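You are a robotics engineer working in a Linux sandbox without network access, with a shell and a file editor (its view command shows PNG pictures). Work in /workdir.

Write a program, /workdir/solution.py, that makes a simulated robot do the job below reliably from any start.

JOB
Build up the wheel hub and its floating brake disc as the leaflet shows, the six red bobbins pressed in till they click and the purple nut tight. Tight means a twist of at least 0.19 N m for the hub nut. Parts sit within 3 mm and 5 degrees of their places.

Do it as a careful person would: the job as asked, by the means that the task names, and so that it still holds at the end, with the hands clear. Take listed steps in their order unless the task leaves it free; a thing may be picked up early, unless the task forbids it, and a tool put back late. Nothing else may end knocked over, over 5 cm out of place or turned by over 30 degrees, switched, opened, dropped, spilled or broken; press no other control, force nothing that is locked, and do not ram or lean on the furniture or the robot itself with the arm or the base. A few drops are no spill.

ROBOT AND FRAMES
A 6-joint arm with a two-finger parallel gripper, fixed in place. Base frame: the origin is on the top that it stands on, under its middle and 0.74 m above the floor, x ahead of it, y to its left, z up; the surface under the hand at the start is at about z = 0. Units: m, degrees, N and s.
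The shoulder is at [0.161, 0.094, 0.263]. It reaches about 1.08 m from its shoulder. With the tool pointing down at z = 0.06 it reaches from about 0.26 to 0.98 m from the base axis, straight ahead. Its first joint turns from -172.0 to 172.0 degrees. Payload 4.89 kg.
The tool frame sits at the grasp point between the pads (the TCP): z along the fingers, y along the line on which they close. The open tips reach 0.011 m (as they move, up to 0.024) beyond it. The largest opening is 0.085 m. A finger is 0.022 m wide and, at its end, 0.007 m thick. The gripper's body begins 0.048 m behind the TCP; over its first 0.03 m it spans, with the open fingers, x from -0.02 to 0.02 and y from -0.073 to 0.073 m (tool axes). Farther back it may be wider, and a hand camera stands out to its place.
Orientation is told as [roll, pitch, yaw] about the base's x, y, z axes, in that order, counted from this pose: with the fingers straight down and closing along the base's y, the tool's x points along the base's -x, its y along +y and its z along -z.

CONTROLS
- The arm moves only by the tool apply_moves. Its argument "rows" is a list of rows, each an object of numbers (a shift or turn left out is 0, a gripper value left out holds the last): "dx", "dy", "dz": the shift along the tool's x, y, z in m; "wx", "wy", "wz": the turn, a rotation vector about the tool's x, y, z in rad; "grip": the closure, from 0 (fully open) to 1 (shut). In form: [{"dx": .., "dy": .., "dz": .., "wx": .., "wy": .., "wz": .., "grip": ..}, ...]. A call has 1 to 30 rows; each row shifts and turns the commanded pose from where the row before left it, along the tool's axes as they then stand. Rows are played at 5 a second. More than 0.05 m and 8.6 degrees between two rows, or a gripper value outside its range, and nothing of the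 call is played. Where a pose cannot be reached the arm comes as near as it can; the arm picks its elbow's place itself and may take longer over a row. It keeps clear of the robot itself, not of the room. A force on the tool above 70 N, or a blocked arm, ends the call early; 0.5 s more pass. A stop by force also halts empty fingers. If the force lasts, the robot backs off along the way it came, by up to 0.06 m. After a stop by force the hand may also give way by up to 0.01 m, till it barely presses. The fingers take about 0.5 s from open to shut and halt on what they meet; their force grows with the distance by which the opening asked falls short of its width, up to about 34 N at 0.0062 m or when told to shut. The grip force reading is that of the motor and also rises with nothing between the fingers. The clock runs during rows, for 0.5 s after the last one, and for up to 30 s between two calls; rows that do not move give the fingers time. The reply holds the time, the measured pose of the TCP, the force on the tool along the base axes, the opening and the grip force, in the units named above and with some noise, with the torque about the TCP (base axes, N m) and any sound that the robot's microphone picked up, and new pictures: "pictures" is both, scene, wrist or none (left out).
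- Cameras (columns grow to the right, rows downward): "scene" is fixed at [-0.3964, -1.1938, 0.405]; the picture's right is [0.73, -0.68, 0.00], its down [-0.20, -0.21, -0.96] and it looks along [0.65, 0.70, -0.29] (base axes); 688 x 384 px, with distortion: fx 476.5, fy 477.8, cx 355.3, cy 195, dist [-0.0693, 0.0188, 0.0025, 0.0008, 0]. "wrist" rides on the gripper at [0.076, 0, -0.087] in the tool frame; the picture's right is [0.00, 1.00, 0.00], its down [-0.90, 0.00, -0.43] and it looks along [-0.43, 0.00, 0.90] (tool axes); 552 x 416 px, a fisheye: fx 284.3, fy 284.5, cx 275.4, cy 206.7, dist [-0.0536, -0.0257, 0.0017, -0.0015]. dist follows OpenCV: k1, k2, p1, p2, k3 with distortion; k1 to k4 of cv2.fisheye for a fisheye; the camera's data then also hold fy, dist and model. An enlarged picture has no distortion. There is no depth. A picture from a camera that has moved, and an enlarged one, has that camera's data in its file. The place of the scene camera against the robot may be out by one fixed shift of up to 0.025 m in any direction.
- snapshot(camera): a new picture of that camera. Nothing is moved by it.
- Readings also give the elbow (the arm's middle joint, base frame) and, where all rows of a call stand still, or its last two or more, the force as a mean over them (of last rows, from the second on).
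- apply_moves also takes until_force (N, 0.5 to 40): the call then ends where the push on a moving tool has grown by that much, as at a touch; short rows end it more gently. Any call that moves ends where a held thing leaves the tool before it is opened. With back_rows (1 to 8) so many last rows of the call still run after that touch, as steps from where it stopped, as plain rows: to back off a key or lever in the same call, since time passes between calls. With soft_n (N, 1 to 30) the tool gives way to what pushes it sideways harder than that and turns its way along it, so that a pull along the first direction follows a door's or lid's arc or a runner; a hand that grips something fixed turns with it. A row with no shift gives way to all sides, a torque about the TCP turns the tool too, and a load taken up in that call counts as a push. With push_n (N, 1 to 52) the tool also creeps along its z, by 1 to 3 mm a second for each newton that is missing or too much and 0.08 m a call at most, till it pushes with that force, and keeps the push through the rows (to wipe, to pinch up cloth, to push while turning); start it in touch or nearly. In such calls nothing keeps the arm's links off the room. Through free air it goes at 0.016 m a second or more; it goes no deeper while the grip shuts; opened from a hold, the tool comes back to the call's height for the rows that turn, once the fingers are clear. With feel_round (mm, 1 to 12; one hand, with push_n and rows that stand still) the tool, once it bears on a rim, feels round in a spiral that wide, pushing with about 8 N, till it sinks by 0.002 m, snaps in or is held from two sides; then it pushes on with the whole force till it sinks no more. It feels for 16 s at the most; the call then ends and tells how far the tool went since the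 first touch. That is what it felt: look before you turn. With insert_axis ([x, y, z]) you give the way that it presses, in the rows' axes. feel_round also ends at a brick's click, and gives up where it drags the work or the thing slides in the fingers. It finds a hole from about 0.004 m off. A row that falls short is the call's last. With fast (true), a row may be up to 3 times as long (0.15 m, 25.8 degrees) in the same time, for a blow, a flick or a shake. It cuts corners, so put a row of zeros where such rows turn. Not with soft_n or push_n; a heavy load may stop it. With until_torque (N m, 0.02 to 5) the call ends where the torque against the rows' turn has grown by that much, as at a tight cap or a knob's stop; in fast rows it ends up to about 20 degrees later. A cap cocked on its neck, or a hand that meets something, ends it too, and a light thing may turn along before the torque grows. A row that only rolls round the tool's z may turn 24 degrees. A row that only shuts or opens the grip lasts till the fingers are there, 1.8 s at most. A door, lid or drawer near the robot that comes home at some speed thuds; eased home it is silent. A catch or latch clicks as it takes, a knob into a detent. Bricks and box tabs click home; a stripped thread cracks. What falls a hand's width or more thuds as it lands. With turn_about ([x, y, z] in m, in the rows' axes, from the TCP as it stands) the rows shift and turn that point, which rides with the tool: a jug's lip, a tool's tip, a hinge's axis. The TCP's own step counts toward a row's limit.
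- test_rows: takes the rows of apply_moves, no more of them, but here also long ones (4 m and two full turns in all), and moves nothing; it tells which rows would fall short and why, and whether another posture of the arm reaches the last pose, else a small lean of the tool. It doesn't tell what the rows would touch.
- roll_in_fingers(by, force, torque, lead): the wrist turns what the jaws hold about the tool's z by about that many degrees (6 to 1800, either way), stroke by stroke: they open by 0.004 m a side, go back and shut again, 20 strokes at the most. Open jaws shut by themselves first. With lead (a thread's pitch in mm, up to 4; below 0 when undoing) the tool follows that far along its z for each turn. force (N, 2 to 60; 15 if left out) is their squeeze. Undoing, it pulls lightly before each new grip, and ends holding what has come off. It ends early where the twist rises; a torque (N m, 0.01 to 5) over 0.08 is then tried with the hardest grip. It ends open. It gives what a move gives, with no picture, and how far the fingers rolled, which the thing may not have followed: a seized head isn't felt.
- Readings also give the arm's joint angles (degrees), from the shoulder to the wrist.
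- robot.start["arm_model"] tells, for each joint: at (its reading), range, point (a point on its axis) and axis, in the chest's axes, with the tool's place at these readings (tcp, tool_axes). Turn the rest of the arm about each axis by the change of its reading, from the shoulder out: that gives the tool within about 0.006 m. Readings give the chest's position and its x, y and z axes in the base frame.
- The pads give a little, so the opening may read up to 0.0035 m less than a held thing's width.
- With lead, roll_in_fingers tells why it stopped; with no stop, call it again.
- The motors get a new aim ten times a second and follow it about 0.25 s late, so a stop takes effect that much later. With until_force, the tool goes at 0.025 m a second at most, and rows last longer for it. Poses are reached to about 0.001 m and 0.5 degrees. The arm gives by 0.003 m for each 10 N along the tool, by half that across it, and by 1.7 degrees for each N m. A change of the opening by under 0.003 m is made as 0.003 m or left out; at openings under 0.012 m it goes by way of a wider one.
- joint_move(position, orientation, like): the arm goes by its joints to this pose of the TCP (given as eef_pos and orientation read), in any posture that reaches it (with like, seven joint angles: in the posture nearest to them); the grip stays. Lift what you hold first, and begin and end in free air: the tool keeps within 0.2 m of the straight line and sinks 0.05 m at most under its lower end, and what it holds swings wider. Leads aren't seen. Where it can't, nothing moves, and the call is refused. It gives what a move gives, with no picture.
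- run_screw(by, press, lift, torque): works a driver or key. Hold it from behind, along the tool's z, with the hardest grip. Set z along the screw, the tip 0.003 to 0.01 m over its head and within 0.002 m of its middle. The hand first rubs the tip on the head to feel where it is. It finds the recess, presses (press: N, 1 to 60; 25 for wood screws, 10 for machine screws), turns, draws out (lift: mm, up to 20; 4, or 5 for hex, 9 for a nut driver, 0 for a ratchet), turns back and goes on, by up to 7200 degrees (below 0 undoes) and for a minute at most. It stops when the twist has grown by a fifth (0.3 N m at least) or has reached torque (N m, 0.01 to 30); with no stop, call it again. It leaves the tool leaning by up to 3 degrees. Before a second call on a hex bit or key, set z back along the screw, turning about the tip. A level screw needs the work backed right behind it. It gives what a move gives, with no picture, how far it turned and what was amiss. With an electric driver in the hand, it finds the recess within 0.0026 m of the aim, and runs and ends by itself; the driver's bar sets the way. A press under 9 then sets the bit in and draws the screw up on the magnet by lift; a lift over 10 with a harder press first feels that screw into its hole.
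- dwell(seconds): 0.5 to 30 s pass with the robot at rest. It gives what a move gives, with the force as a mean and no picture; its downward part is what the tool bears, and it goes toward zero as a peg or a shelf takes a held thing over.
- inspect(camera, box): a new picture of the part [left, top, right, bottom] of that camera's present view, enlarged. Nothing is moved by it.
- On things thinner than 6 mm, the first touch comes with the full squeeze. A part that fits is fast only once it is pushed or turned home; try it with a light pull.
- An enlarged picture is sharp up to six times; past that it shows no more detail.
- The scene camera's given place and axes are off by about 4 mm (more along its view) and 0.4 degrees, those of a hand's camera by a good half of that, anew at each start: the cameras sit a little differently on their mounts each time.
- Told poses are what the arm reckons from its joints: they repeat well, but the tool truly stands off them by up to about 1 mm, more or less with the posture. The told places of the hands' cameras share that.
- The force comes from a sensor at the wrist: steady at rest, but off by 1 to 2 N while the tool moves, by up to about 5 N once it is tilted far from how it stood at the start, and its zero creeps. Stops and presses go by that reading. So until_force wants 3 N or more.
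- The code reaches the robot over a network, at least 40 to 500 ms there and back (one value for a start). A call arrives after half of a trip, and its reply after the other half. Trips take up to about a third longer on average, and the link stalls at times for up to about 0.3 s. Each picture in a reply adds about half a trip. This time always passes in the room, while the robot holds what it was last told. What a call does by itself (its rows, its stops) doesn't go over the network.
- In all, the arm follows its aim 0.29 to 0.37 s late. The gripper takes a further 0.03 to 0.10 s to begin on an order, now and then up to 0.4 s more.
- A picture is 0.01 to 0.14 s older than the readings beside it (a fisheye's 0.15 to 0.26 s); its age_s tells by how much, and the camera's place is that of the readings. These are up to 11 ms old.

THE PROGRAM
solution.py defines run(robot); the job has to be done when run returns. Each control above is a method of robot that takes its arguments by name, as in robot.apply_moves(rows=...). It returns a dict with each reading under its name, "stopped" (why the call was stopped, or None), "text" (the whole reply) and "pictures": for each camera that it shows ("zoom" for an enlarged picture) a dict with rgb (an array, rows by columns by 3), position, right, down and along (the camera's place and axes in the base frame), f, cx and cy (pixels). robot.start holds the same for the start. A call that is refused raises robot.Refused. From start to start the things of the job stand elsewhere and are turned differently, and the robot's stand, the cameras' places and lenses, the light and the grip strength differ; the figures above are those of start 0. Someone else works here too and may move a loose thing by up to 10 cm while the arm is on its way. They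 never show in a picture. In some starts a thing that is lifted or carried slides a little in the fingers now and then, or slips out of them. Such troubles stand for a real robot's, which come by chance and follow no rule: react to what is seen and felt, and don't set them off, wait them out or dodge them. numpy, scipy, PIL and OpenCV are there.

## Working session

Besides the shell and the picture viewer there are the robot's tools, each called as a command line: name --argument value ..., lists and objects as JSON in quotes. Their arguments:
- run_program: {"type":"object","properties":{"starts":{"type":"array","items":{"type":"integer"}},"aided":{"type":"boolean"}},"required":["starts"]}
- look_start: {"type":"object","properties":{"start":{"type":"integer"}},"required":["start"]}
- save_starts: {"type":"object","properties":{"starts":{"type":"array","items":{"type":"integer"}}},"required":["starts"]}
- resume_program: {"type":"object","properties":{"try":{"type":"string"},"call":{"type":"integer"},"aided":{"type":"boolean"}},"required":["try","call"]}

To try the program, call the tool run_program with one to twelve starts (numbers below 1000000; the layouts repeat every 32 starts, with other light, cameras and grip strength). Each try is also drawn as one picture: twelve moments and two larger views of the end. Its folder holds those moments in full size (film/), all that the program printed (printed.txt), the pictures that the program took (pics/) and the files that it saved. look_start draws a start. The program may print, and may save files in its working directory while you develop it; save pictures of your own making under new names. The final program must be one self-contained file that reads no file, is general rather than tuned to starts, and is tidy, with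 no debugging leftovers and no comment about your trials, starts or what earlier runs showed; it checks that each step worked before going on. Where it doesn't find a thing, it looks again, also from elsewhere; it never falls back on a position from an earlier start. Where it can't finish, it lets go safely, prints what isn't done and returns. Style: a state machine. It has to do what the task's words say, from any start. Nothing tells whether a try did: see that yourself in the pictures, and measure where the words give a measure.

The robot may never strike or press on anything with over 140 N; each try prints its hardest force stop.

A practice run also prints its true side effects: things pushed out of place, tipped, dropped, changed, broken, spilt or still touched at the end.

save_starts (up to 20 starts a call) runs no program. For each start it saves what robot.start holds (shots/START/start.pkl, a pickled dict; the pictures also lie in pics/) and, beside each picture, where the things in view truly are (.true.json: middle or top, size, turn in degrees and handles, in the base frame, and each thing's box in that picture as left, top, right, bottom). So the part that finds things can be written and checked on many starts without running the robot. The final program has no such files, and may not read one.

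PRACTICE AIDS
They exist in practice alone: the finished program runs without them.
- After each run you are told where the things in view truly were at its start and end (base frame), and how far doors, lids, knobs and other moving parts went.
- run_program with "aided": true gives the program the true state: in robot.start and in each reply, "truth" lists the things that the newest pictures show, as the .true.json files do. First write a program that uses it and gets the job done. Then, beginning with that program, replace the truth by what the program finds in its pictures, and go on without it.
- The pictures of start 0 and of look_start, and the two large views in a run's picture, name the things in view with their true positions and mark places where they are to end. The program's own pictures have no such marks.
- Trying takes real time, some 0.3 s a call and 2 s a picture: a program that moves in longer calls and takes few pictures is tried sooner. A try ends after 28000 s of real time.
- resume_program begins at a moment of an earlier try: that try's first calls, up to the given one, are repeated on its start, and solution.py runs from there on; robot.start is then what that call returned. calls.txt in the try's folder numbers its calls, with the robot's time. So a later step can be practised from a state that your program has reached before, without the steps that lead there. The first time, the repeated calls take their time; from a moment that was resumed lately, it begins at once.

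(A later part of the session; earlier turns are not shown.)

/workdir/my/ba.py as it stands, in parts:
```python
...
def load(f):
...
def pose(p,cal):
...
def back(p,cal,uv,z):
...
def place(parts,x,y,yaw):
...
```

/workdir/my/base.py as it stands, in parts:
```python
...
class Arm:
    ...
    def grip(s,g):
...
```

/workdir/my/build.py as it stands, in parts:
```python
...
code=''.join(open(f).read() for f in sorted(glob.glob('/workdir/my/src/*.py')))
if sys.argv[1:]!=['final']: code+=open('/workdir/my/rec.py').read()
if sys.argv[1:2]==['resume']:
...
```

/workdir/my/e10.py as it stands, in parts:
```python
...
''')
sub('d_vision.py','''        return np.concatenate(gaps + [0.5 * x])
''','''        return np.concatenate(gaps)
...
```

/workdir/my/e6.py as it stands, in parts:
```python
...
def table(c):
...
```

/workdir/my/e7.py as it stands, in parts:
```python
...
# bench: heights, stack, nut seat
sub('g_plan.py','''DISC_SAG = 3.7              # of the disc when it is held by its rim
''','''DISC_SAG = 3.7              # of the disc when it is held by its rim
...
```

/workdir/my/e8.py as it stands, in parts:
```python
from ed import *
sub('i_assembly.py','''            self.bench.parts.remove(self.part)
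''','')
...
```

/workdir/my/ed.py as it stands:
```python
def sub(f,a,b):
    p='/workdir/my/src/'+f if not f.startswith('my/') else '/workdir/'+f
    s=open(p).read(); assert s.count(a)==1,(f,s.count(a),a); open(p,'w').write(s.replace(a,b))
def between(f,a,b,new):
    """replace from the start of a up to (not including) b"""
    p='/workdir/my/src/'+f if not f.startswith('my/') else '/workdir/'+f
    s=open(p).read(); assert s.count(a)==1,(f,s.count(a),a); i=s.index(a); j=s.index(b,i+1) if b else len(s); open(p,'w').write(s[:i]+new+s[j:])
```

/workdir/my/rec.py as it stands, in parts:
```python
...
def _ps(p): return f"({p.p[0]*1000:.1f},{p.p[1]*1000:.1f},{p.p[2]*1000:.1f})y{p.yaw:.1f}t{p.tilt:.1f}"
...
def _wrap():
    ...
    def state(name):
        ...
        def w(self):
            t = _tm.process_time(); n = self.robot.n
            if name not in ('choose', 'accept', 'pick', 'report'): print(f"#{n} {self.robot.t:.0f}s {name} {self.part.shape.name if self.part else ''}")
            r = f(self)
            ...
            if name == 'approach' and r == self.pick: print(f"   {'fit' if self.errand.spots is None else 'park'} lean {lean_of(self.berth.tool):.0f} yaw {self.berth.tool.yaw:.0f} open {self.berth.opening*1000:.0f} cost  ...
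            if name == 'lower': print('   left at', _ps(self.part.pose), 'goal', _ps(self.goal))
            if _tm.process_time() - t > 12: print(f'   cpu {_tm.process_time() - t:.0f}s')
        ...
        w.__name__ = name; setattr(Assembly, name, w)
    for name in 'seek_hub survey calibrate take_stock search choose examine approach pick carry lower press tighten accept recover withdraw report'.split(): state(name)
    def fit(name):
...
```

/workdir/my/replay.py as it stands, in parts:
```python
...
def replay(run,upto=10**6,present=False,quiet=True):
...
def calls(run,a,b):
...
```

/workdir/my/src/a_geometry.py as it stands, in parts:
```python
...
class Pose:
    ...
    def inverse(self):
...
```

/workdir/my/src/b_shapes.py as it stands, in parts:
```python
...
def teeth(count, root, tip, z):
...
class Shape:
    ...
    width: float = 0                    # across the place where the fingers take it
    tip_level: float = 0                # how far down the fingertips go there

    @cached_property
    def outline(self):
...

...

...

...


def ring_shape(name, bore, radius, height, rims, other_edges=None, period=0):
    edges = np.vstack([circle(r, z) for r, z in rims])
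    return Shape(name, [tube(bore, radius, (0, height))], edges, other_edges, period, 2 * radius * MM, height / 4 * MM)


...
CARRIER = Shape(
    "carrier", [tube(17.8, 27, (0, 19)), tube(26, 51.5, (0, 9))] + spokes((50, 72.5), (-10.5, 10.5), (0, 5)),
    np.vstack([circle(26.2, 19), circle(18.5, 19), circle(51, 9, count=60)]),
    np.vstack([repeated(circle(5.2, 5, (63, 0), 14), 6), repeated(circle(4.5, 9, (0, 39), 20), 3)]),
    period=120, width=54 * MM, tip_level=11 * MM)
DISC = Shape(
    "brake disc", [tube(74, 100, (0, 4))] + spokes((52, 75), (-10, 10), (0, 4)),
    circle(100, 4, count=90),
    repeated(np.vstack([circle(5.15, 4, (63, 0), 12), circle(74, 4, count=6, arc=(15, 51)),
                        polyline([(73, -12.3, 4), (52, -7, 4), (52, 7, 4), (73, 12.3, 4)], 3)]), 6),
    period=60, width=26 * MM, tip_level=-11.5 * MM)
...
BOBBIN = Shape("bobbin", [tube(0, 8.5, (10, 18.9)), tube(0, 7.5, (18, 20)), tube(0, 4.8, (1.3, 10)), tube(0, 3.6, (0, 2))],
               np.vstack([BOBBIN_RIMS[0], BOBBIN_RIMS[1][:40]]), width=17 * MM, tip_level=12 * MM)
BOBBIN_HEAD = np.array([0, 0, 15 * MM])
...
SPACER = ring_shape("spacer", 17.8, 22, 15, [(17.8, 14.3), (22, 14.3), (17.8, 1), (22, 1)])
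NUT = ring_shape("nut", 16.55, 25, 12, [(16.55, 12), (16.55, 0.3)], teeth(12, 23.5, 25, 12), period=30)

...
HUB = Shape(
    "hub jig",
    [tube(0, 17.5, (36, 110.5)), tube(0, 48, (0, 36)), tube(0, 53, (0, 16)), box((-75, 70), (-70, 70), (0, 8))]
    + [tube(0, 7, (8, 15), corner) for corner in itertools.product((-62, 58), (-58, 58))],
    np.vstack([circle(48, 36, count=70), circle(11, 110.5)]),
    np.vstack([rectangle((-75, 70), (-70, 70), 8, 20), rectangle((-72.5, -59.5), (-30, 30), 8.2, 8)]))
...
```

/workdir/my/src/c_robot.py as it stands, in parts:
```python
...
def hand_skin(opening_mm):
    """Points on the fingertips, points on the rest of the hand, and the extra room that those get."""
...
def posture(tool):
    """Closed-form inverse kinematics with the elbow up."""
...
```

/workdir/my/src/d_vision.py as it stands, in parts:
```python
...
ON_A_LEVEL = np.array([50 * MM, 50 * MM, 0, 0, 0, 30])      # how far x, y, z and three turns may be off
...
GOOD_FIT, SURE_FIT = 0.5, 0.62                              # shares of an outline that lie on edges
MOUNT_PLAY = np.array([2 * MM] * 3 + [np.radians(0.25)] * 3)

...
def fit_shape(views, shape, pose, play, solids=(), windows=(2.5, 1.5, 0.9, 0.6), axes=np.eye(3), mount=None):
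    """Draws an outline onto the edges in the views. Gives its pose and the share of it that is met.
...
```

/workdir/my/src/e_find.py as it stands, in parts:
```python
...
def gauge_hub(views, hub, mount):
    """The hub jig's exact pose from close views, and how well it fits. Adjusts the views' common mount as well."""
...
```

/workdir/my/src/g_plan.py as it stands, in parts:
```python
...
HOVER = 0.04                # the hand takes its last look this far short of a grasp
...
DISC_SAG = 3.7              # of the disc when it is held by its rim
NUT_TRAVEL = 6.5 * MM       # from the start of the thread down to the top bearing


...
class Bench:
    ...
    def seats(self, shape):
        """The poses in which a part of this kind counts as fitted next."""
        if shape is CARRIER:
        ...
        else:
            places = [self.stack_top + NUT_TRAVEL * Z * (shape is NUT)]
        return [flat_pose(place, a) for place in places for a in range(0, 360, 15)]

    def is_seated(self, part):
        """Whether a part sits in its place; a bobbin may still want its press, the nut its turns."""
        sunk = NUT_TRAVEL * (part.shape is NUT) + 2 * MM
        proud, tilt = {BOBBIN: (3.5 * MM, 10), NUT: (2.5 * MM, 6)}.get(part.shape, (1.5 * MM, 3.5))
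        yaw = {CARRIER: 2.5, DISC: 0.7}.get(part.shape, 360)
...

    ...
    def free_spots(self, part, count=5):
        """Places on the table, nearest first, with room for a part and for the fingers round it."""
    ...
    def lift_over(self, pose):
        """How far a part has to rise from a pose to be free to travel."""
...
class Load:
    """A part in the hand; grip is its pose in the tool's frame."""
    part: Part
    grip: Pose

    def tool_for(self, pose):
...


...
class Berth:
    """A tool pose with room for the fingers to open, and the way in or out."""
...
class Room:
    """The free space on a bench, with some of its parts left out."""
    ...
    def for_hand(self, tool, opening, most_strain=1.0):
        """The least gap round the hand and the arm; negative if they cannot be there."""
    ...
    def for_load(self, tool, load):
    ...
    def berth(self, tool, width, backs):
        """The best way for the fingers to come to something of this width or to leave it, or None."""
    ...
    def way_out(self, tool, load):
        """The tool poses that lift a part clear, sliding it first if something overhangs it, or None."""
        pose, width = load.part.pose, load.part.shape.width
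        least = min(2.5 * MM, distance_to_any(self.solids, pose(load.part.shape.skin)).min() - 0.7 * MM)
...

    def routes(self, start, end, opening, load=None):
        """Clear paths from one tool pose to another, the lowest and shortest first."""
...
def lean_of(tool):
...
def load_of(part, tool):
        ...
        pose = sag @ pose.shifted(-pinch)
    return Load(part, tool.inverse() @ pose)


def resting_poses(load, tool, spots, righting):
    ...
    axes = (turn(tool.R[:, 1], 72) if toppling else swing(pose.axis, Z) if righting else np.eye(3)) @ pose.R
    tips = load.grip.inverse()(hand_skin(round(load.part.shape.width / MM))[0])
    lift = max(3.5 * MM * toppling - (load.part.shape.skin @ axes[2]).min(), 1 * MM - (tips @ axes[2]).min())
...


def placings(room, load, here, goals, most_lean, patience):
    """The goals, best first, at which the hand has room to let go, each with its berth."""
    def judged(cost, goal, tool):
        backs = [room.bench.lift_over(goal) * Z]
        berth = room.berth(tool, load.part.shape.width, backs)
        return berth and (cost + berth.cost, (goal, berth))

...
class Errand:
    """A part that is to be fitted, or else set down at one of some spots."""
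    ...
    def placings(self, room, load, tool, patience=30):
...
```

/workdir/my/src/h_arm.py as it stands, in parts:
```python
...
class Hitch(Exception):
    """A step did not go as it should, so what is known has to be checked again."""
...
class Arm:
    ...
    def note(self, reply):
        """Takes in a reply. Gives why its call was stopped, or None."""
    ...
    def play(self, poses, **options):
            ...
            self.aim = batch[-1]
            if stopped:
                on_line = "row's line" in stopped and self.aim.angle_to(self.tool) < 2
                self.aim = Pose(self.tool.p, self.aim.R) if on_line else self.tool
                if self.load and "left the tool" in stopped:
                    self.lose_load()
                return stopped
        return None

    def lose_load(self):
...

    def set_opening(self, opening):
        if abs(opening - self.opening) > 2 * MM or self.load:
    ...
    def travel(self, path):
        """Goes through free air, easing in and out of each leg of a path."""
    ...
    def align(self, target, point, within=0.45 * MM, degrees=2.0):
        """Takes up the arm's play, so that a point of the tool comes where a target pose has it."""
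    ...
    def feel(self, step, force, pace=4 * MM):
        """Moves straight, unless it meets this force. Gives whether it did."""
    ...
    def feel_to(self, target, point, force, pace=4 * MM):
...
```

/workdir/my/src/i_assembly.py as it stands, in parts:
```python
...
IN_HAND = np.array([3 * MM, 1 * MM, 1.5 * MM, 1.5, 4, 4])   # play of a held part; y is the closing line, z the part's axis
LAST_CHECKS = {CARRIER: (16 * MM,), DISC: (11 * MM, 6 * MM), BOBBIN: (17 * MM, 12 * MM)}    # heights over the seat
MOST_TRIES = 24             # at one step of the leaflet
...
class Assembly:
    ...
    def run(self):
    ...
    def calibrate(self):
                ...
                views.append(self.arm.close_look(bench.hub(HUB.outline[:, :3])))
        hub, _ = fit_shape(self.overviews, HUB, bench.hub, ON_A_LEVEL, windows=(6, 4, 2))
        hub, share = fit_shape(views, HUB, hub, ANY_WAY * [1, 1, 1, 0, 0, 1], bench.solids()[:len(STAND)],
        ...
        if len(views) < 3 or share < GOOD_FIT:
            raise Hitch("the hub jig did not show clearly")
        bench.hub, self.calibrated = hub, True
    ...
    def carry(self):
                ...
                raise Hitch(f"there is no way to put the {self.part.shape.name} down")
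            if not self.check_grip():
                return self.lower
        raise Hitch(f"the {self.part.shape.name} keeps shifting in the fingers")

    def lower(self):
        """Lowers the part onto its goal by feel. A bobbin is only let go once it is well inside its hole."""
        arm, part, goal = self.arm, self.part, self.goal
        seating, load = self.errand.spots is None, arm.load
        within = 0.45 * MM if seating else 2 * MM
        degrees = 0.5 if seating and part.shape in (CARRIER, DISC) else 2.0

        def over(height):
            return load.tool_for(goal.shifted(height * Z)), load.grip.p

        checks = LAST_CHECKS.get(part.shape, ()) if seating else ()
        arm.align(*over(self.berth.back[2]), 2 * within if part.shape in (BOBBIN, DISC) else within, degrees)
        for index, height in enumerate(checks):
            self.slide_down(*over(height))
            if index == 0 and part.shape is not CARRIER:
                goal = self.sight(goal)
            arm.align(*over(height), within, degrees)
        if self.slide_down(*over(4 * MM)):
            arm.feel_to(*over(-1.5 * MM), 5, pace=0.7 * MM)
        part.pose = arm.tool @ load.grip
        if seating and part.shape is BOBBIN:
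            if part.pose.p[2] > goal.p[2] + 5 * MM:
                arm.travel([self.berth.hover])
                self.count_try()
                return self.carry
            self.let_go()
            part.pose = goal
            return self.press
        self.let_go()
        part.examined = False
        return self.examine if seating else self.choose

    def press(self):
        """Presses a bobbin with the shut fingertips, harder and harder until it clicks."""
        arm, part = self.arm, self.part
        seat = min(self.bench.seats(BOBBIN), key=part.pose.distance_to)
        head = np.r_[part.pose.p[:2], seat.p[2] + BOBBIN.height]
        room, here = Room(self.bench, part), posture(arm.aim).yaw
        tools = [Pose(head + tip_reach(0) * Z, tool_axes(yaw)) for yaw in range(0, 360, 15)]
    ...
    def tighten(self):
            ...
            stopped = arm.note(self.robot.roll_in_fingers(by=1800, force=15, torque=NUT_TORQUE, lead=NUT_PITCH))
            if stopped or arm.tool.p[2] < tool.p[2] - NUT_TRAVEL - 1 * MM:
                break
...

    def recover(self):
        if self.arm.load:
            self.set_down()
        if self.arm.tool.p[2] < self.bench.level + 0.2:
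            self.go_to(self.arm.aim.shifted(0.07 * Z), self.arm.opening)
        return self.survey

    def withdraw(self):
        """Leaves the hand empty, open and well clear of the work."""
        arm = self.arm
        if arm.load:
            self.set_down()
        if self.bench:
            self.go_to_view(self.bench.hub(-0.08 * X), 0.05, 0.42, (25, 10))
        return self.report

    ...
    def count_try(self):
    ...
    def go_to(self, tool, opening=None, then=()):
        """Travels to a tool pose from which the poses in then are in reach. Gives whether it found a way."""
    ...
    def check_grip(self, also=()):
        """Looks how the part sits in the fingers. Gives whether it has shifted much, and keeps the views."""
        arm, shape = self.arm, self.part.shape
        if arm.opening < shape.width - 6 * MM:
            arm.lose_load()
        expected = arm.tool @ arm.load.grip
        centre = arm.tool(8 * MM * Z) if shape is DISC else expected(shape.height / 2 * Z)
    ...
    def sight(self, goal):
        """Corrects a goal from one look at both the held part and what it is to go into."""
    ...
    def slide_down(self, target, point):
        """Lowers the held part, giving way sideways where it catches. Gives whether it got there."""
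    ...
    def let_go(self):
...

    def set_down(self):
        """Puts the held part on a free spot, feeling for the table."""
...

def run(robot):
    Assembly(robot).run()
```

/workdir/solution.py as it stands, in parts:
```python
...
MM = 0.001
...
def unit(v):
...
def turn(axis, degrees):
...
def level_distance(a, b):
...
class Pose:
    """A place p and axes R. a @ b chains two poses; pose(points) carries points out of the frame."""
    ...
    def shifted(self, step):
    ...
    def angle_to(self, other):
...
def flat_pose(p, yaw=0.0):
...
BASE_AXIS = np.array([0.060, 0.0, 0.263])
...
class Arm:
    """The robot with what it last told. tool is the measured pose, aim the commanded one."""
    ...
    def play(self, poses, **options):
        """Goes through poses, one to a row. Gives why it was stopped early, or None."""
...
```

```bash
cd /workdir && cat > my/t.py <<'EOF'
from replay import *
calls('021_start6',484,492)
m=replay('021_start6',488); A=m.A
print(A.arm.load, A.errand.spots, m._ps(A.arm.aim), m.lean_of(A.arm.aim))
room=m.Room(A.bench,A.part); load=A.arm.load
seats=A.bench.seats(m.BOBBIN); print(len(seats), m._ps(A.arm.aim@load.grip))
for g in seats:
    t=load.tool_for(g); print(round(t.yaw), round(m.posture(t).strain,2), round(room.for_hand(t,.017)*1000,1), round(room.for_hand(t,.022)*1000,1),end=' | ')
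pl=list(A.errand.placings(room,load,A.arm.aim)); print(len(pl))
print(room.for_hand(A.arm.aim,.017), room.for_load(A.arm.aim,load), m.posture(A.arm.aim).strain)
for g,b in pl[:3]: print(m._ps(b.hover), room.for_hand(b.hover,.017), room.for_load(b.hover,load), next(room.routes(A.arm.aim,b.hover,.017,load),None))
EOF
python3 my/t.py 2>&1 | cut -c1-900
```

```text
End('end')
484 inspect
485 3 [0.7 0.7 1. ]   [0.4134, 0.1014, 0.0754] [-0.2, 0.0, -89.3] [0.5, 0.7, 0.0] 0.0312 0.0 
486 14 [ 0.   0.1 40.2]  5 [0.4135, 0.1015, 0.0344] [-0.2, 0.0, -89.3] [0.7, 0.9, 0.0] 0.0312 0.0 
487 1 [0 0 0] 1.0  [0.4135, 0.1015, 0.0344] [-0.2, 0.0, -89.3] [0.4, 0.4, 1.0] 0.0168 31.7 
488 9 [ -0.8  -0.3 -34.9]   [0.413, 0.1005, 0.0685] [-0.5, -0.4, -88.8] [0.0, 0.4, -0.3] 0.0168 31.9 
489 6 [  0.   -0.1 -30. ]   [0.4135, 0.1005, 0.0987] [-0.5, -0.4, -88.8] [0.5, 0.8, -0.4] 0.0168 32.2 
490 test_rows
491 10 [38.1 40.6 33.8]   [0.4535, 0.14, 0.0646] [-0.3, -0.2, -88.8] [0.0, 0.7, 0.2] 0.0168 31.9 
492 19 [ 0.   0.1 31. ]  4 [0.4532, 0.1395, 0.0345] [-0.3, -0.1, -88.8] [-0.5, 0.6, 2.4] 0.0168 32.2 
Load(part=Part(shape=Shape(name='bobbin', solids=[<rp.Solid object at 0x7fd3ba953b90>, <rp.Solid object at 0x7fd3ba953d10>, <rp.Solid object at 0x7fd3ba943d80>, <rp.Solid object at 0x7fd3ba943cd0>], round_edges=array([[ 0.0085,  0.    ,  0.0099, -0.    ,  1.    ,  0.    ],
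       [ 0.0084,  0.0013,  0.0099, -0.1564,  0.9877,  0.    ],
       [ 0.0081,  0.0026,  0.0099, -0.309 ,  0.9511,  0.    ],
       [ 0.0076,  0.0039,  0.0099, -0.454 ,  0.891 ,  0.    ],
       [ 0.0069,  0.005 ,  0.0099, -0.5878,  0.809 ,  0.    ],
       [ 0.006 ,  0.006 ,  0.0099, -0.7071,  0.7071,  0.    ],
       [ 0.005 ,  0.0069,  0.0099, -0.809 ,  0.5878,  0.    ],
       [ 0.0039,  0.0076,  0.0099, -0.891 ,  0.454 ,  0.    ],
       [ 0.0026,  0.0081,  0.0099, -0.9511,  0.309 ,  0.    ],
       [ 0.0013,  0.0084,  0.0099, -0.9877,  0.1564,  0.    ],
       [ 0.    ,  0.0085,  0.0099, -1.    ,  0.    ,  0.    ],
       [-0.0013,  0.0084,  0.0099, -0.9877, -0.1564,  0.    ],
       [-0.0026,  0.0081,  0.0099, -0.9511, -0.309 ,  0.    ],
       [-0.0039,  0.0076,  0.0099, -0.891 , -0.454 ,  0.    ],
       [-0.005 ,  0.0069,  0.0099, -0.809 , -0.5878,  0.    ],
       [-0.006 ,  0.006 ,  0.0099, -0.7071, -0.7071,  0.    ],
       [-0.0069,  0.005 ,  0.0099, -0.5878, -0.809 ,  0.    ],
       [-0.0076,  0.0039,  0.0099, -0.454 , -0.891 ,  0.    ],
       [-0.0081,  0.0026,  0.0099, -0.309 , -0.9511,  0.    ],
       [-0.0084,  0.0013,  0.0099, -0.1564, -0.9877,  0.    ],
       [-0.0085,  0.    ,  0.0099, -0.    , -1.    ,  0.    ],
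       [-0.0084, -0.0013,  0.0099,  0.1564, -0.9877,  0.    ],
       [-0.0081, -0.0026,  0.0099,  0.309 , -0.9511,  0.    ],
       [-0.0076, -0.0039,  0.0099,  0.454 , -0.891 ,  0.    ],
       [-0.0069, -0.005 ,  0.0099,  0.5878, -0.809 ,  0.    ],
       [-0.006 , -0.006 ,  0.0099,  0.7071, -0.7071,  0.    ],
       [-0.005 , -0.0069,  0.0099,  0.809 , -0.5878,  0.    ],
       [-0.0039, -0.0076,  0.0099,  0.891 , -0.454 ,  0.    ],
       [-0.0026, -0.0081,  0.0099,  0.9511, -0.309 ,  0.    ],
       [-0.0013, -0.0084,  0.0099,  0.9877, -0.1564,  0.    ],
       [-0.    , -0.0085,  0.0099,  1.    , -0.    ,  0.    ],
       [ 0.0013, -0.0084,  0.0099,  0.9877,  0.1564,  0.    ],
       [ 0.0026, -0.0081,  0.0099,  0.9511,  0.309 ,  0.    ],
       [ 0.0039, -0.0076,  0.0099,  0.891 ,  0.454 ,  0.    ],
       [ 0.005 , -0.0069,  0.0099,  0.809 ,  0.5878,  0.    ],
       [ 0.006 , -0.006 ,  0.0099,  0.7071,  0.7071,  0.    ],
       [ 0.0069, -0.005 ,  0.0099,  0.5878,  0.809 ,  0.    ],
       [ 0.0076, -0.0039,  0.0099,  0.454 ,  0.891 ,  0.    ],
       [ 0.0081, -0.0026,  0.0099,  0.309 ,  0.9511,  0.    ],
       [ 0.0084, -0.0013,  0.0099,  0.1564,  0.9877,  0.    ],
       [ 0.0085,  0.    ,  0.0189, -0.    ,  1.    ,  0.    ],
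       [ 0.0084,  0.0013,  0.0189, -0.1564,  0.9877,  0.    ],
       [ 0.0081,  0.0026,  0.0189, -0.309 ,  0.9511,  0.    ],
       [ 0.0076,  0.0039,  0.0189, -0.454 ,  0.891 ,  0.    ],
       [ 0.0069,  0.005 ,  0.0189, -0.5878,  0.809 ,  0.    ],
       [ 0.006 ,  0.006 ,  0.0189, -0.7071,  0.7071,  0.    ],
       [ 0.005 ,  0.0069,  0.0189, -0.809 ,  0.5878,  0.    ],
       [ 0.0039,  0.0076,  0.0189, -0.891 ,  0.454 ,  0.    ],
       [ 0.0026,  0.0081,  0.0189, -0.9511,  0.309 ,  0.    ],
       [ 0.0013,  0.0084,  0.0189, -0.9877,  0.1564,  0.    ],
       [ 0.    ,  0.0085,  0.0189, -1.    ,  0.    ,  0.    ],
       [-0.0013,  0.0084,  0.0189, -0.9877, -0.1564,  0.    ],
       [-0.0026,  0.0081,  0.0189, -0.9511, -0.309 ,  0.    ],
       [-0.0039,  0.0076,  0.0189, -0.891 , -0.454 ,  0.    ],
       [-0.005 ,  0.0069,  0.0189, -0.809 , -0.5878,  0.    ],
       [-0.006 ,  0.006 ,  0.0189, -0.7071, -0.7071,  0.    ],
       [-0.0069,  0.005 ,  0.0189, -0.5878, -0.809 ,  0.    ],
       [-0.0076,  0.0039,  0.0189, -0.454 , -0.891 ,  0.    ],
       [-0.0081,  0.0026,  0.0189, -0.309 , -0.9511,  0.    ],
       [-0.0084,  0.0013,  0.0189, -0.1564, -0.9877,  0.    ],
       [-0.0085,  0.    ,  0.0189, -0.    , -1.    ,  0.    ],
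       [-0.0084, -0.0013,  0.0189,  0.1564, -0.9877,  0.    ],
       [-0.0081, -0.0026,  0.0189,  0.309 , -0.9511,  0.    ],
       [-0.0076, -0.0039,  0.0189,  0.454 , -0.891 ,  0.    ],
       [-0.0069, -0.005 ,  0.0189,  0.5878, -0.809 ,  0.    ],
       [-0.006 , -0.006 ,  0.0189,  0.7071, -0.7071,  0.    ],
       [-0.005 , -0.0069,  0.0189,  0.809 , -0.5878,  0.    ],
       [-0.0039, -0.0076,  0.0189,  0.891 , -0.454 ,  0.    ],
       [-0.0026, -0.0081,  0.0189,  0.9511, -0.309 ,  0.    ],
       [-0.0013, -0.0084,  0.0189,  0.9877, -0.1564,  0.    ],
       [-0.    , -0.0085,  0.0189,  1.    , -0.    ,  0.    ],
       [ 0.0013, -0.0084,  0.0189,  0.9877,  0.1564,  0.    ],
       [ 0.0026, -0.0081,  0.0189,  0.9511,  0.309 ,  0.    ],
       [ 0.0039, -0.0076,  0.0189,  0.891 ,  0.454 ,  0.    ],
       [ 0.005 , -0.0069,  0.0189,  0.809 ,  0.5878,  0.    ],
       [ 0.006 , -0.006 ,  0.0189,  0.7071,  0.7071,  0.    ],
       [ 0.0069, -0.005 ,  0.0189,  0.5878,  0.809 ,  0.    ],
       [ 0.0076, -0.0039,  0.0189,  0.454 ,  0.891 ,  0.    ],
       [ 0.0081, -0.0026,  0.0189,  0.309 ,  0.9511,  0.    ],
       [ 0.0084, -0.0013,  0.0189,  0.1564,  0.9877,  0.    ],
       [ 0.0076,  0.    ,  0.02  , -0.    ,  1.    ,  0.    ],
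       [ 0.0075,  0.0012,  0.02  , -0.1564,  0.9877,  0.    ],
       [ 0.0072,  0.0023,  0.02  , -0.309 ,  0.9511,  0.    ],
       [ 0.0067,  0.0034,  0.02  , -0.454 ,  0.891 ,  0.    ],
       [ 0.0061,  0.0044,  0.02  , -0.5878,  0.809 ,  0.    ],
       [ 0.0053,  0.0053,  0.02  , -0.7071,  0.7071,  0.    ],
       [ 0.0044,  0.0061,  0.02  , -0.809 ,  0.5878,  0.    ],
       [ 0.0034,  0.0067,  0.02  , -0.891 ,  0.454 ,  0.    ],
       [ 0.0023,  0.0072,  0.02  , -0.9511,  0.309 ,  0.    ],
       [ 0.0012,  0.0075,  0.02  , -0.9877,  0.1564,  0.    ],
       [ 0.    ,  0.0076,  0.02  , -1.    ,  0.    ,  0.    ],
       [-0.0012,  0.0075,  0.02  , -0.9877, -0.1564,  0.    ],
       [-0.0023,  0.0072,  0.02  , -0.9511, -0.309 ,  0.    ],
       [-0.0034,  0.0067,  0.02  , -0.891 , -0.454 ,  0.    ],
       [-0.0044,  0.0061,  0.02  , -0.809 , -0.5878,  0.    ],
       [-0.0053,  0.0053,  0.02  , -0.7071, -0.7071,  0.    ],
       [-0.0061,  0.0044,  0.02  , -0.5878, -0.809 ,  0.    ],
       [-0.0067,  0.0034,  0.02  , -0.454 , -0.891 ,  0.    ],
       [-0.0072,  0.0023,  0.02  , -0.309 , -0.9511,  0.    ],
       [-0.0075,  0.0012,  0.02  , -0.1564, -0.9877,  0.    ],
       [-0.0076,  0.    ,  0.02  , -0.    , -1.    ,  0.    ],
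       [-0.0075, -0.0012,  0.02  ,  0.1564, -0.9877,  0.    ],
       [-0.0072, -0.0023,  0.02  ,  0.309 , -0.9511,  0.    ],
       [-0.0067, -0.0034,  0.02  ,  0.454 , -0.891 ,  0.    ],
       [-0.0061, -0.0044,  0.02  ,  0.5878, -0.809 ,  0.    ],
       [-0.0053, -0.0053,  0.02  ,  0.7071, -0.7071,  0.    ],
       [-0.0044, -0.0061,  0.02  ,  0.809 , -0.5878,  0.    ],
       [-0.0034, -0.0067,  0.02  ,  0.891 , -0.454 ,  0.    ],
       [-0.0023, -0.0072,  0.02  ,  0.9511, -0.309 ,  0.    ],
       [-0.0012, -0.0075,  0.02  ,  0.9877, -0.1564,  0.    ],
       [-0.    , -0.0076,  0.02  ,  1.    , -0.    ,  0.    ],
       [ 0.0012, -0.0075,  0.02  ,  0.9877,  0.1564,  0.    ],
       [ 0.0023, -0.0072,  0.02  ,  0.9511,  0.309 ,  0.    ],
       [ 0.0034, -0.0067,  0.02  ,  0.891 ,  0.454 ,  0.    ],
       [ 0.0044, -0.0061,  0.02  ,  0.809 ,  0.5878,  0.    ],
       [ 0.0053, -0.0053,  0.02  ,  0.7071,  0.7071,  0.    ],
       [ 0.0061, -0.0044,  0.02  ,  0.5878,  0.809 ,  0.    ],
       [ 0.0067, -0.0034,  0.02  ,  0.454 ,  0.891 ,  0.    ],
       [ 0.0072, -0.0023,  0.02  ,  0.309 ,  0.9511,  0.    ],
       [ 0.0075, -0.0012,  0.02  ,  0.1564,  0.9877,  0.    ],
       [ 0.0048,  0.    ,  0.0014, -0.    ,  1.    ,  0.    ],
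       [ 0.0047,  0.0008,  0.0014, -0.1564,  0.9877,  0.    ],
       [ 0.0046,  0.0015,  0.0014, -0.309 ,  0.9511,  0.    ],
       [ 0.0043,  0.0022,  0.0014, -0.454 ,  0.891 ,  0.    ],
       [ 0.0039,  0.0028,  0.0014, -0.5878,  0.809 ,  0.    ],
       [ 0.0034,  0.0034,  0.0014, -0.7071,  0.7071,  0.    ],
       [ 0.0028,  0.0039,  0.0014, -0.809 ,  0.5878,  0.    ],
       [ 0.0022,  0.0043,  0.0014, -0.891 ,  0.454 ,  0.    ],
       [ 0.0015,  0.0046,  0.0014, -0.9511,  0.309 ,  0.    ],
       [ 0.0008,  0.0047,  0.0014, -0.9877,  0.1564,  0.    ],
       [ 0.    ,  0.0048,  0.0014, -1.    ,  0.    ,  0.    ],
       [-0.0008,  0.0047,  0.0014, -0.9877, -0.1564,  0.    ],
       [-0.0015,  0.0046,  0.0014, -0.9511, -0.309 ,  0.    ],
       [-0.0022,  0.0043,  0.0014, -0.891 , -0.454 ,  0.    ],
       [-0.0028,  0.0039,  0.0014, -0.809 , -0.5878,  0.    ],
       [-0.0034,  0.0034,  0.0014, -0.7071, -0.7071,  0.    ],
       [-0.0039,  0.0028,  0.0014, -0.5878, -0.809 ,  0.    ],
       [-0.0043,  0.0022,  0.0014, -0.454 , -0.891 ,  0.    ],
       [-0.0046,  0.0015,  0.0014, -0.309 , -0.9511,  0.    ],
       [-0.0047,  0.0008,  0.0014, -0.1564, -0.9877,  0.    ],
       [-0.0048,  0.    ,  0.0014, -0.    , -1.    ,  0.    ],
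       [-0.0047, -0.0008,  0.0014,  0.1564, -0.9877,  0.    ],
       [-0.0046, -0.0015,  0.0014,  0.309 , -0.9511,  0.    ],
       [-0.0043, -0.0022,  0.0014,  0.454 , -0.891 ,  0.    ],
       [-0.0039, -0.0028,  0.0014,  0.5878, -0.809 ,  0.    ],
       [-0.0034, -0.0034,  0.0014,  0.7071, -0.7071,  0.    ],
       [-0.0028, -0.0039,  0.0014,  0.809 , -0.5878,  0.    ],
       [-0.0022, -0.0043,  0.0014,  0.891 , -0.454 ,  0.    ],
       [-0.0015, -0.0046,  0.0014,  0.9511, -0.309 ,  0.    ],
       [-0.0008, -0.0047,  0.0014,  0.9877, -0.1564,  0.    ],
       [-0.    , -0.0048,  0.0014,  1.    , -0.    ,  0.    ],
       [ 0.0008, -0.0047,  0.0014,  0.9877,  0.1564,  0.    ],
       [ 0.0015, -0.0046,  0.0014,  0.9511,  0.309 ,  0.    ],
       [ 0.0022, -0.0043,  0.0014,  0.891 ,  0.454 ,  0.    ],
       [ 0.0028, -0.0039,  0.0014,  0.809 ,  0.5878,  0.    ],
       [ 0.0034, -0.0034,  0.0014,  0.7071,  0.7071,  0.    ],
       [ 0.0039, -0.0028,  0.0014,  0.5878,  0.809 ,  0.    ],
       [ 0.0043, -0.0022,  0.0014,  0.454 ,  0.891 ,  0.    ],
       [ 0.0046, -0.0015,  0.0014,  0.309 ,  0.9511,  0.    ],
       [ 0.0047, -0.0008,  0.0014,  0.1564,  0.9877,  0.    ]]), other_edges=None, period=0, width=0.017, tip_level=0.012), pose=<rp.Pose object at 0x7fd3b4553590>, examined=True, fitted=False), grip=<rp.Pose object at 0x7fd3b4552930>) None (413.5,101.5,68.9)y-89.3t179.8 0.19999999999981224
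48 (413.4,101.4,33.8)y-0.0t0.0
-89 0 -7.1 -7.4 | -74 0 -8.8 -9.0 | -59 0 -6.5 -7.6 | -44 0 -9.1 -9.0 | -29 0 -5.7 -5.8 | -14 0 1.2 1.2 | 1 0 1.2 1.2 | 16 0 1.2 1.2 | 31 0 1.2 1.2 | 46 0 1.2 1.2 | 61 0 1.2 1.2 | 76 0 1.2 1.2 | -269 0.32 -7.3 -7.5 | -254 0.92 -9.0 -9.4 | -239 1.28 -1000.0 -1000.0 | -224 0.68 -9.4 -9.4 | -209 0.08 -5.6 -5.7 | -194 0 1.2 1.2 | -179 0 1.2 1.2 | -164 0 1.2 1.2 | -149 0 1.2 1.2 | -134 0 1.2 1.2 | -119 0 1.2 1.2 | -104 0 1.2 1.2 | -89 0 -5.0 -5.2 | -74 0 1.2 1.2 | -59 0 1.2 1.2 | -44 0 1.2 1.2 | -29 0 1.2 1.2 | -14 0 1.2 1.2 | 1 0 1.2 1.2 | 16 0 1.2 1.2 | 31 0 -6.8 -7.1 | 46 0 -8.1 -9.0 | 61 0 -6.0 -7.1 | 76 0.3 -9.1 -9.0 | -269 0.9 -5.1 -5.3 | -254 1.3 -1000.0 -1000.0 | -239 0.7 1.2 1.2 | -224 0.1 1.2 1.2 | -209 0 1.2 1.2 | -194 0 1.2 1.2 | -179 0 1.2 1.2 | -164 0 1.2 1.2 | -149 0 -7.0 -7.3 | -134 0 -8.4 -9.4 | -119 0 -6.4 -7.5 | -104 0 -9.4 -9.4 | 0
0.02 0.02 0.18942648882614138
```

```bash
cd /workdir && cat > my/e11.py <<'EOF'
from ed import *
sub('d_vision.py','[np.radians(0.25)] * 3)','[np.radians(0.04)] * 3)')
# travel of bobbin and nut
sub('b_shapes.py','''    tip_level: float = 0                # how far down the fingertips go there
''','''    tip_level: float = 0                # how far down the fingertips go there
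    travel: float = 0                   # how far it has to be driven on from where it comes to rest
''')
sub('b_shapes.py','''def ring_shape(name, bore, radius, height, rims, other_edges=None, period=0):''','''def ring_shape(name, bore, radius, height, rims, other_edges=None, period=0, travel=0):''')
sub('b_shapes.py','2 * radius * MM, height / 4 * MM)','2 * radius * MM, height / 4 * MM, travel * MM)')
sub('b_shapes.py','width=17 * MM, tip_level=12 * MM)','width=17 * MM, tip_level=12.3 * MM, travel=1.4 * MM)')
sub('b_shapes.py','teeth(12, 23.5, 25, 12), period=30)','teeth(12, 23.5, 25, 12), period=30, travel=6.5)')
sub('g_plan.py','''NUT_TRAVEL = 6.5 * MM       # from the start of the thread down to the top bearing
''','')
sub('g_plan.py','"""The poses in which a part of this kind counts as fitted next."""','"""The poses in which the next part of this kind can come to rest in its place."""')
sub('g_plan.py','''            places = [self.stack_top + NUT_TRAVEL * Z * (shape is NUT)]
        return [flat_pose(place, a) for''','''            places = [self.stack_top]
        return [flat_pose(place + shape.travel * Z, a) for''')
sub('g_plan.py','''        sunk = NUT_TRAVEL * (part.shape is NUT) + 2 * MM
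        proud, tilt = {BOBBIN: (3.5 * MM, 10), NUT: (2.5 * MM, 6)}''','''        sunk = part.shape.travel + 2 * MM
        proud, tilt = {BOBBIN: (2.5 * MM, 10), NUT: (2.5 * MM, 6)}''')
sub('i_assembly.py','BOBBIN: (17 * MM, 12 * MM)}','BOBBIN: (15.5 * MM, 10.5 * MM)}')
sub('i_assembly.py','tool.p[2] - NUT_TRAVEL - 1 * MM','tool.p[2] - NUT.travel - 1 * MM')
sub('i_assembly.py','''        seat = min(self.bench.seats(BOBBIN), key=part.pose.distance_to)
''','''        seat = min(self.bench.seats(BOBBIN), key=part.pose.distance_to).shifted(-BOBBIN.travel * Z)
''')
# calibration
between('i_assembly.py','''        hub, _ = fit_shape(self.overviews, HUB''','''            raise Hitch("the hub jig did not show''','''        hub, share = gauge_hub(views, fit_shape(self.overviews, HUB, bench.hub, ON_A_LEVEL, windows=(6, 4, 2))[0], self.arm.mount)
        if len(views) < 3 or share < 0.45:
''')
# parking as a state of its own
sub('i_assembly.py','''            if not self.check_grip():
                return self.lower
''','''            if not self.check_grip():
                return self.lower if self.errand.spots is None else self.park
''')
between('i_assembly.py','    def lower(self):','    def press(self):','''    def lower(self):
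        """Lowers the part into its place by feel. A bobbin is only let go once it is well inside its hole."""
        arm, part, goal, load = self.arm, self.part, self.goal, self.arm.load
        degrees = 0.5 if part.shape in (CARRIER, DISC) else 2.0

        def over(height):
            return load.tool_for(goal.shifted(height * Z)), load.grip.p

        arm.align(*over(self.berth.back[2]), (0.9 if part.shape in (BOBBIN, DISC) else 0.45) * MM, degrees)
        for index, height in enumerate(LAST_CHECKS.get(part.shape, ())):
            self.slide_down(*over(height))
            if index == 0 and part.shape is not CARRIER:
                goal = self.sight(goal)
            arm.align(*over(height), 0.45 * MM, degrees)
        if self.slide_down(*over(3.5 * MM)):
            arm.feel_to(*over(-1.5 * MM), 5, pace=0.7 * MM)
        part.pose, part.examined = arm.tool @ load.grip, part.shape is BOBBIN
        if part.shape is not BOBBIN:
            self.let_go()
            return self.examine
        if part.pose.p[2] > goal.p[2] + 3.6 * MM:
            arm.travel([self.berth.hover])
            self.count_try()
            return self.carry
        self.let_go()
        part.pose = goal
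        return self.press

    def park(self):
        """Sets the part down on the table, or goes for another spot if something is in the way."""
        if self.touch_down():
            self.let_go()
            return self.choose
        self.arm.travel([self.berth.hover])
        self.errand.spots = [spot for spot in self.errand.spots if level_distance(spot, self.goal.p) > 0.02]
        return self.carry

''')
between('i_assembly.py','    def recover(self):','    def withdraw(self):','''    def recover(self):
        self.back_off()
        return self.survey

''')
sub('i_assembly.py','''        arm = self.arm
        if arm.load:
            self.set_down()
        if self.bench:
            self.go_to_view''','''        if self.bench:
            self.back_off()
            self.go_to_view''')
between('i_assembly.py','    def set_down(self):','def run(robot):','''    def touch_down(self):
        """Lowers the held part onto its spot on the table. Gives whether it got there."""
        arm, load = self.arm, self.arm.load
        target = load.tool_for(self.goal)
        arm.align(target.shifted(self.berth.back), load.grip.p, 2 * MM)
        if not arm.feel_to(target.shifted(4 * MM * Z), load.grip.p, 5, pace=3 * MM):
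            arm.feel_to(target.shifted(-1.5 * MM * Z), load.grip.p, 4, pace=0.7 * MM)
        load.part.pose, load.part.examined = arm.tool @ load.grip, False
        return load.part.pose.p[2] < self.goal.p[2] + 4 * MM

    def back_off(self):
        """Frees the hand of what it holds, and takes it up by the freest of a few straight ways."""
        arm = self.arm
        if arm.load:
            self.set_down()
        if arm.tool.p[2] < self.bench.level + 0.2:
            room, outward = Room(self.bench, self.part), unit((arm.tool.p - BASE_AXIS) * [1, 1, 0])
            ways = 0.07 * unit(np.array([Z, Z - arm.tool.axis, -arm.tool.axis, outward + 0.3 * Z]))
            arm.feel(max(ways, key=lambda way: sum(min(room.for_hand(arm.aim.shifted(share * way), arm.opening), 4 * MM)
                                                   for share in (0.1, 0.3, 0.6, 1))), 15, pace=5 * MM)

    def set_down(self):
        """Puts the held part on a free spot or, failing that, on what lies beneath it."""
        arm, part = self.arm, self.arm.load.part
        room, spots = Room(self.bench, part), self.bench.free_spots(part)
        arm.feel(max(0, self.bench.lift_over(arm.tool @ arm.load.grip)) * Z, 15)
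        for errand in (Errand(part, spots), Errand(part, spots, righting=False)):
            for self.goal, self.berth in itertools.islice(errand.placings(room, arm.load, arm.aim), 6):
                if self.go_to(self.berth.hover, then=[self.berth.tool]):
                    self.touch_down()
                    return self.let_go()
        while arm.aim.p[2] > self.bench.level and not arm.feel(-0.03 * Z, 4, pace=2 * MM):
            continue
        part.pose, part.examined = arm.tool @ arm.load.grip, False
        self.berth = Berth(arm.aim, part.shape.width + 8 * MM, HOVER * Z, 0)
        self.let_go()


''')
# a lost load shows in the opening too
sub('h_arm.py','''            if stopped:
                on_line = "row's line" in stopped and self.aim.angle_to(self.tool) < 2
                self.aim = Pose(self.tool.p, self.aim.R) if on_line else self.tool
                if self.load and "left the tool" in stopped:
                    self.lose_load()
                return stopped
''','''            if stopped:
                on_line = "row's line" in stopped and self.aim.angle_to(self.tool) < 2
                self.aim = Pose(self.tool.p, self.aim.R) if on_line else self.tool
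            if self.load and ("left the tool" in (stopped or "") or self.opening < self.load.part.shape.width / 2 - 1 * MM):
                self.lose_load()
            if stopped:
                return stopped
''')
sub('i_assembly.py','''        if arm.opening < shape.width - 6 * MM:
            arm.lose_load()
''','')
sub('my/rec.py','pick carry lower press','pick carry lower park press')
sub('my/rec.py',"if name == 'lower': print","if name in ('lower', 'park'): print")
EOF
python3 my/e11.py && python3 my/build.py && python3 -m pyflakes solution.py 2>&1 | head
```

```text
1904 lines
python3.13: No module named pyflakes
```

```bash
cd /workdir && cat > my/e12.py <<'EOF'
from ed import *
between('h_arm.py','''            if self.load and ("left the tool"''','''    def set_opening''','''            if self.load and ("left the tool" in (stopped or "") or abs(self.opening - self.load.width) > 6 * MM):
                self.note_slip()
            if stopped:
                return stopped
        return None

    def note_slip(self):
        """Lets the fingers settle, to tell whether they still hold anything."""
        load, part = self.load, self.load.part
        self.note(self.robot.dwell(seconds=1))
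        load.width = self.opening
        if self.opening > 2 * MM:
            raise Hitch(f"the {part.shape.name} has turned in the fingers")
        self.load, part.pose, part.examined = None, flat_pose(self.tool(load.grip.p) * [1, 1, 0]), False
        raise Hitch(f"the {part.shape.name} slipped out of the fingers")

''')
sub('g_plan.py','''    """A part in the hand; grip is its pose in the tool's frame."""
    part: Part
    grip: Pose
''','''    """A part in the hand; grip is its pose in the tool's frame, width its size between the fingers."""
    part: Part
    grip: Pose
    width: float
''')
sub('g_plan.py','return Load(part, tool.inverse() @ pose)','return Load(part, tool.inverse() @ pose, part.shape.width)')
sub('g_plan.py','pose, width = load.part.pose, load.part.shape.width','pose, width = load.part.pose, load.width')
sub('g_plan.py','hand_skin(round(load.part.shape.width / MM))','hand_skin(round(load.width / MM))')
sub('g_plan.py','room.berth(tool, load.part.shape.width, backs)','room.berth(tool, load.width, backs)')
sub('i_assembly.py','Berth(arm.aim, part.shape.width + 8 * MM','Berth(arm.aim, arm.load.width + 8 * MM')
EOF
python3 my/e12.py; grep -n "carry brake" -A1 runs/018_start2/printed.txt runs/021_start4/dev.txt | cut -c1-150; python3 - <<'EOF'
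import sys; sys.path.insert(0,'my')
from replay import *
for run in '018_start1 018_start2 018_start5 018_start11 021_start4 021_start6 021_start8'.split():
    L=pickle.load(open(f'runs/{run}/log.pkl','rb'))
    print(run,[(n,r['grasp_force'],r['opening']) for n,(a,k,r) in enumerate(L) if a=='apply_moves' and k['rows'][0].get('grip')==1 and .022<r['opening']<.027])
EOF
```

```text
runs/018_start2/printed.txt:55:#159 284s carry brake disc
runs/018_start2/printed.txt-56-   ref brak (330.3,-461.4,122.1)y30.6t0.6 d=[-0.5,-0.6,1.0] a=0.5 s=0.88 err=[-0.7,-1.4,0.1]
--
runs/021_start4/dev.txt:45:#140 260s carry brake disc
runs/021_start4/dev.txt-46-   ref brak (282.7,-460.0,122.4)y-30.0t2.3 d=[2.2,0.8,2.4] a=2.5 s=0.60 err=[0.7,0.9,-3.6]
018_start1 [(212, 43.1, 0.0241)]
018_start2 [(158, 29.1, 0.0244)]
018_start5 [(159, 30.2, 0.024)]
018_start11 [(150, 28.4, 0.0244)]
021_start4 [(139, 44.8, 0.0239)]
021_start6 [(171, 31.9, 0.0244), (218, 31.6, 0.0244)]
021_start8 [(179, 33.9, 0.0256), (218, 33.7, 0.0243)]
```

```bash
cd /workdir && python3 my/build.py && cat >> solution.py <<'EOF'

def run(robot):
    s = dict(robot.dwell(seconds=0.5)); s['pictures'] = robot.snapshot(camera='wrist')['pictures']; robot.start = s
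    arm = Arm(robot); out = []
    def rel(tag):
        t = [t for t in robot.snapshot(camera='wrist')['truth'] if 'brake' in t['name']]
        out.append(f"{tag}:{(arm.tool.inverse()(np.array(t[0]['centre']))*1000).round(0).tolist() if t else None},o{arm.opening*1000:.1f}")
    rel('s')
    arm.travel([arm.aim.shifted(0.05 * Z)]); rel('up')
    home = arm.aim
    for step in (0.014, 0.03, 0.048):
        for d in (Z, X, Y):
            for k in range(2):
                n = 3 if d is Z else 2
                go = [home.shifted(d * step * i) for i in range(1, n + 1)]
                arm.play(go + go[::-1][1:] + [home] * 3)
        rel(f'v{step}')
    for deg in (3.5, 8):
        go = [Pose(home.p, turn(Z, deg * i) @ home.R) for i in range(1, 6)]
        arm.play(go + go[::-1][1:] + [home] * 3); rel(f'r{deg}')
    arm.note(robot.dwell(seconds=30)); rel('wait')
    print(' '.join(out))
EOF
```

```text
1910 lines
```

resume_program --try "018_start2" --call 159 --aided true

```text
start 2: the program crashed; ended at 317 s after 22 calls; force stops 1, the hardest at 70 N; side effects: hub disc is still touched; picture: runs/022_start2/film.png
truly, at the start (base frame, m): disc carrier middle [0.391, -0.734, 0.01], turned -77.0 degrees; floating brake disc middle [0.299, -0.143, 0.024], turned -76.0 degrees; toothed ring middle [0.302, -0.579, 0.005], turned -84.0 degrees; wheel bearing middle [0.12, -0.81, 0.005], turned 172.0 degrees; bearing spacer middle [0.321, -0.924, 0.008], turned 150.0 degrees; wheel bearing middle [0.228, -0.857, 0.005], turned -76.0 degrees; disc bobbin middle [0.444, -0.483, 0.01], turned -130.0 degrees; disc bobbin middle [0.107, -0.39, 0.01], turned 96.0 degrees; disc bobbin middle [0.102, -0.718, 0.01], turned 76.0 degrees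; disc bobbin middle [0.115, -0.594, 0.01], turned 21.0 degrees; disc bobbin middle [0.148, -0.702, 0.01], turned 89.0 degrees; disc bobbin middle [0.322, -0.344, 0.01], turned -25.0 degrees; hub nut middle [0.529, -0.77, 0.006], turned 45.0 degrees; bobbin board middle [0.18, -0.46, 0.009], turned -90.0 degrees
truly, at the end (base frame, m): disc carrier middle [0.33, -0.46, 0.046], turned -90.0 degrees; floating brake disc middle [0.377, -0.133, 0.113], turned -75.0 degrees; toothed ring middle [0.271, -0.64, 0.005], turned -84.0 degrees; wheel bearing middle [0.12, -0.81, 0.005], turned 172.0 degrees; bearing spacer middle [0.321, -0.924, 0.008], turned 150.0 degrees; wheel bearing middle [0.228, -0.857, 0.005], turned -76.0 degrees; disc bobbin middle [0.43, -0.6, 0.01], turned -130.0 degrees; disc bobbin middle [0.107, -0.39, 0.01], turned 96.0 degrees; disc bobbin middle [0.102, -0.718, 0.01], turned 76.0 degrees; disc bobbin middle [0.115, -0.594, 0.01], turned 21.0 degrees; disc bobbin middle [0.148, -0.702, 0.01], turned 89.0 degrees; disc bobbin middle [0.389, -0.3, 0.01], turned -25.0 degrees; hub nut middle [0.529, -0.77, 0.006], turned 45.0 degrees; disc rest middle [0.299, -0.143, 0.011], turned -84.0 degrees; leaflet middle [0.589, -0.46, 0.133], turned -90.0 degrees; bobbin board middle [0.18, -0.46, 0.009], turned -90.0 degrees
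Traceback (most recent call last):
  File "solution.py", line 1926, in run
    arm.play(go + go[::-1][1:] + [home] * 3)
    ~~~~~~~~^^^^^^^^^^^^^^^^^^^^^^^^^^^^^^^^
  File "solution.py", line 1311, in play
    stopped = self.note(self.robot.apply_moves(rows=rows_through(self.aim, batch), **options))
                        ~~~~~~~~~~~~~~~~~~~~~~^^^^^^^^^^^^^^^^^^^^^^^^^^^^^^^^^^^^^^^^^^^^^^^
Refused: row 1 steps farther than a row can; nothing moved
```

```bash
cd /workdir && python3 my/build.py
```

```text
1910 lines
```

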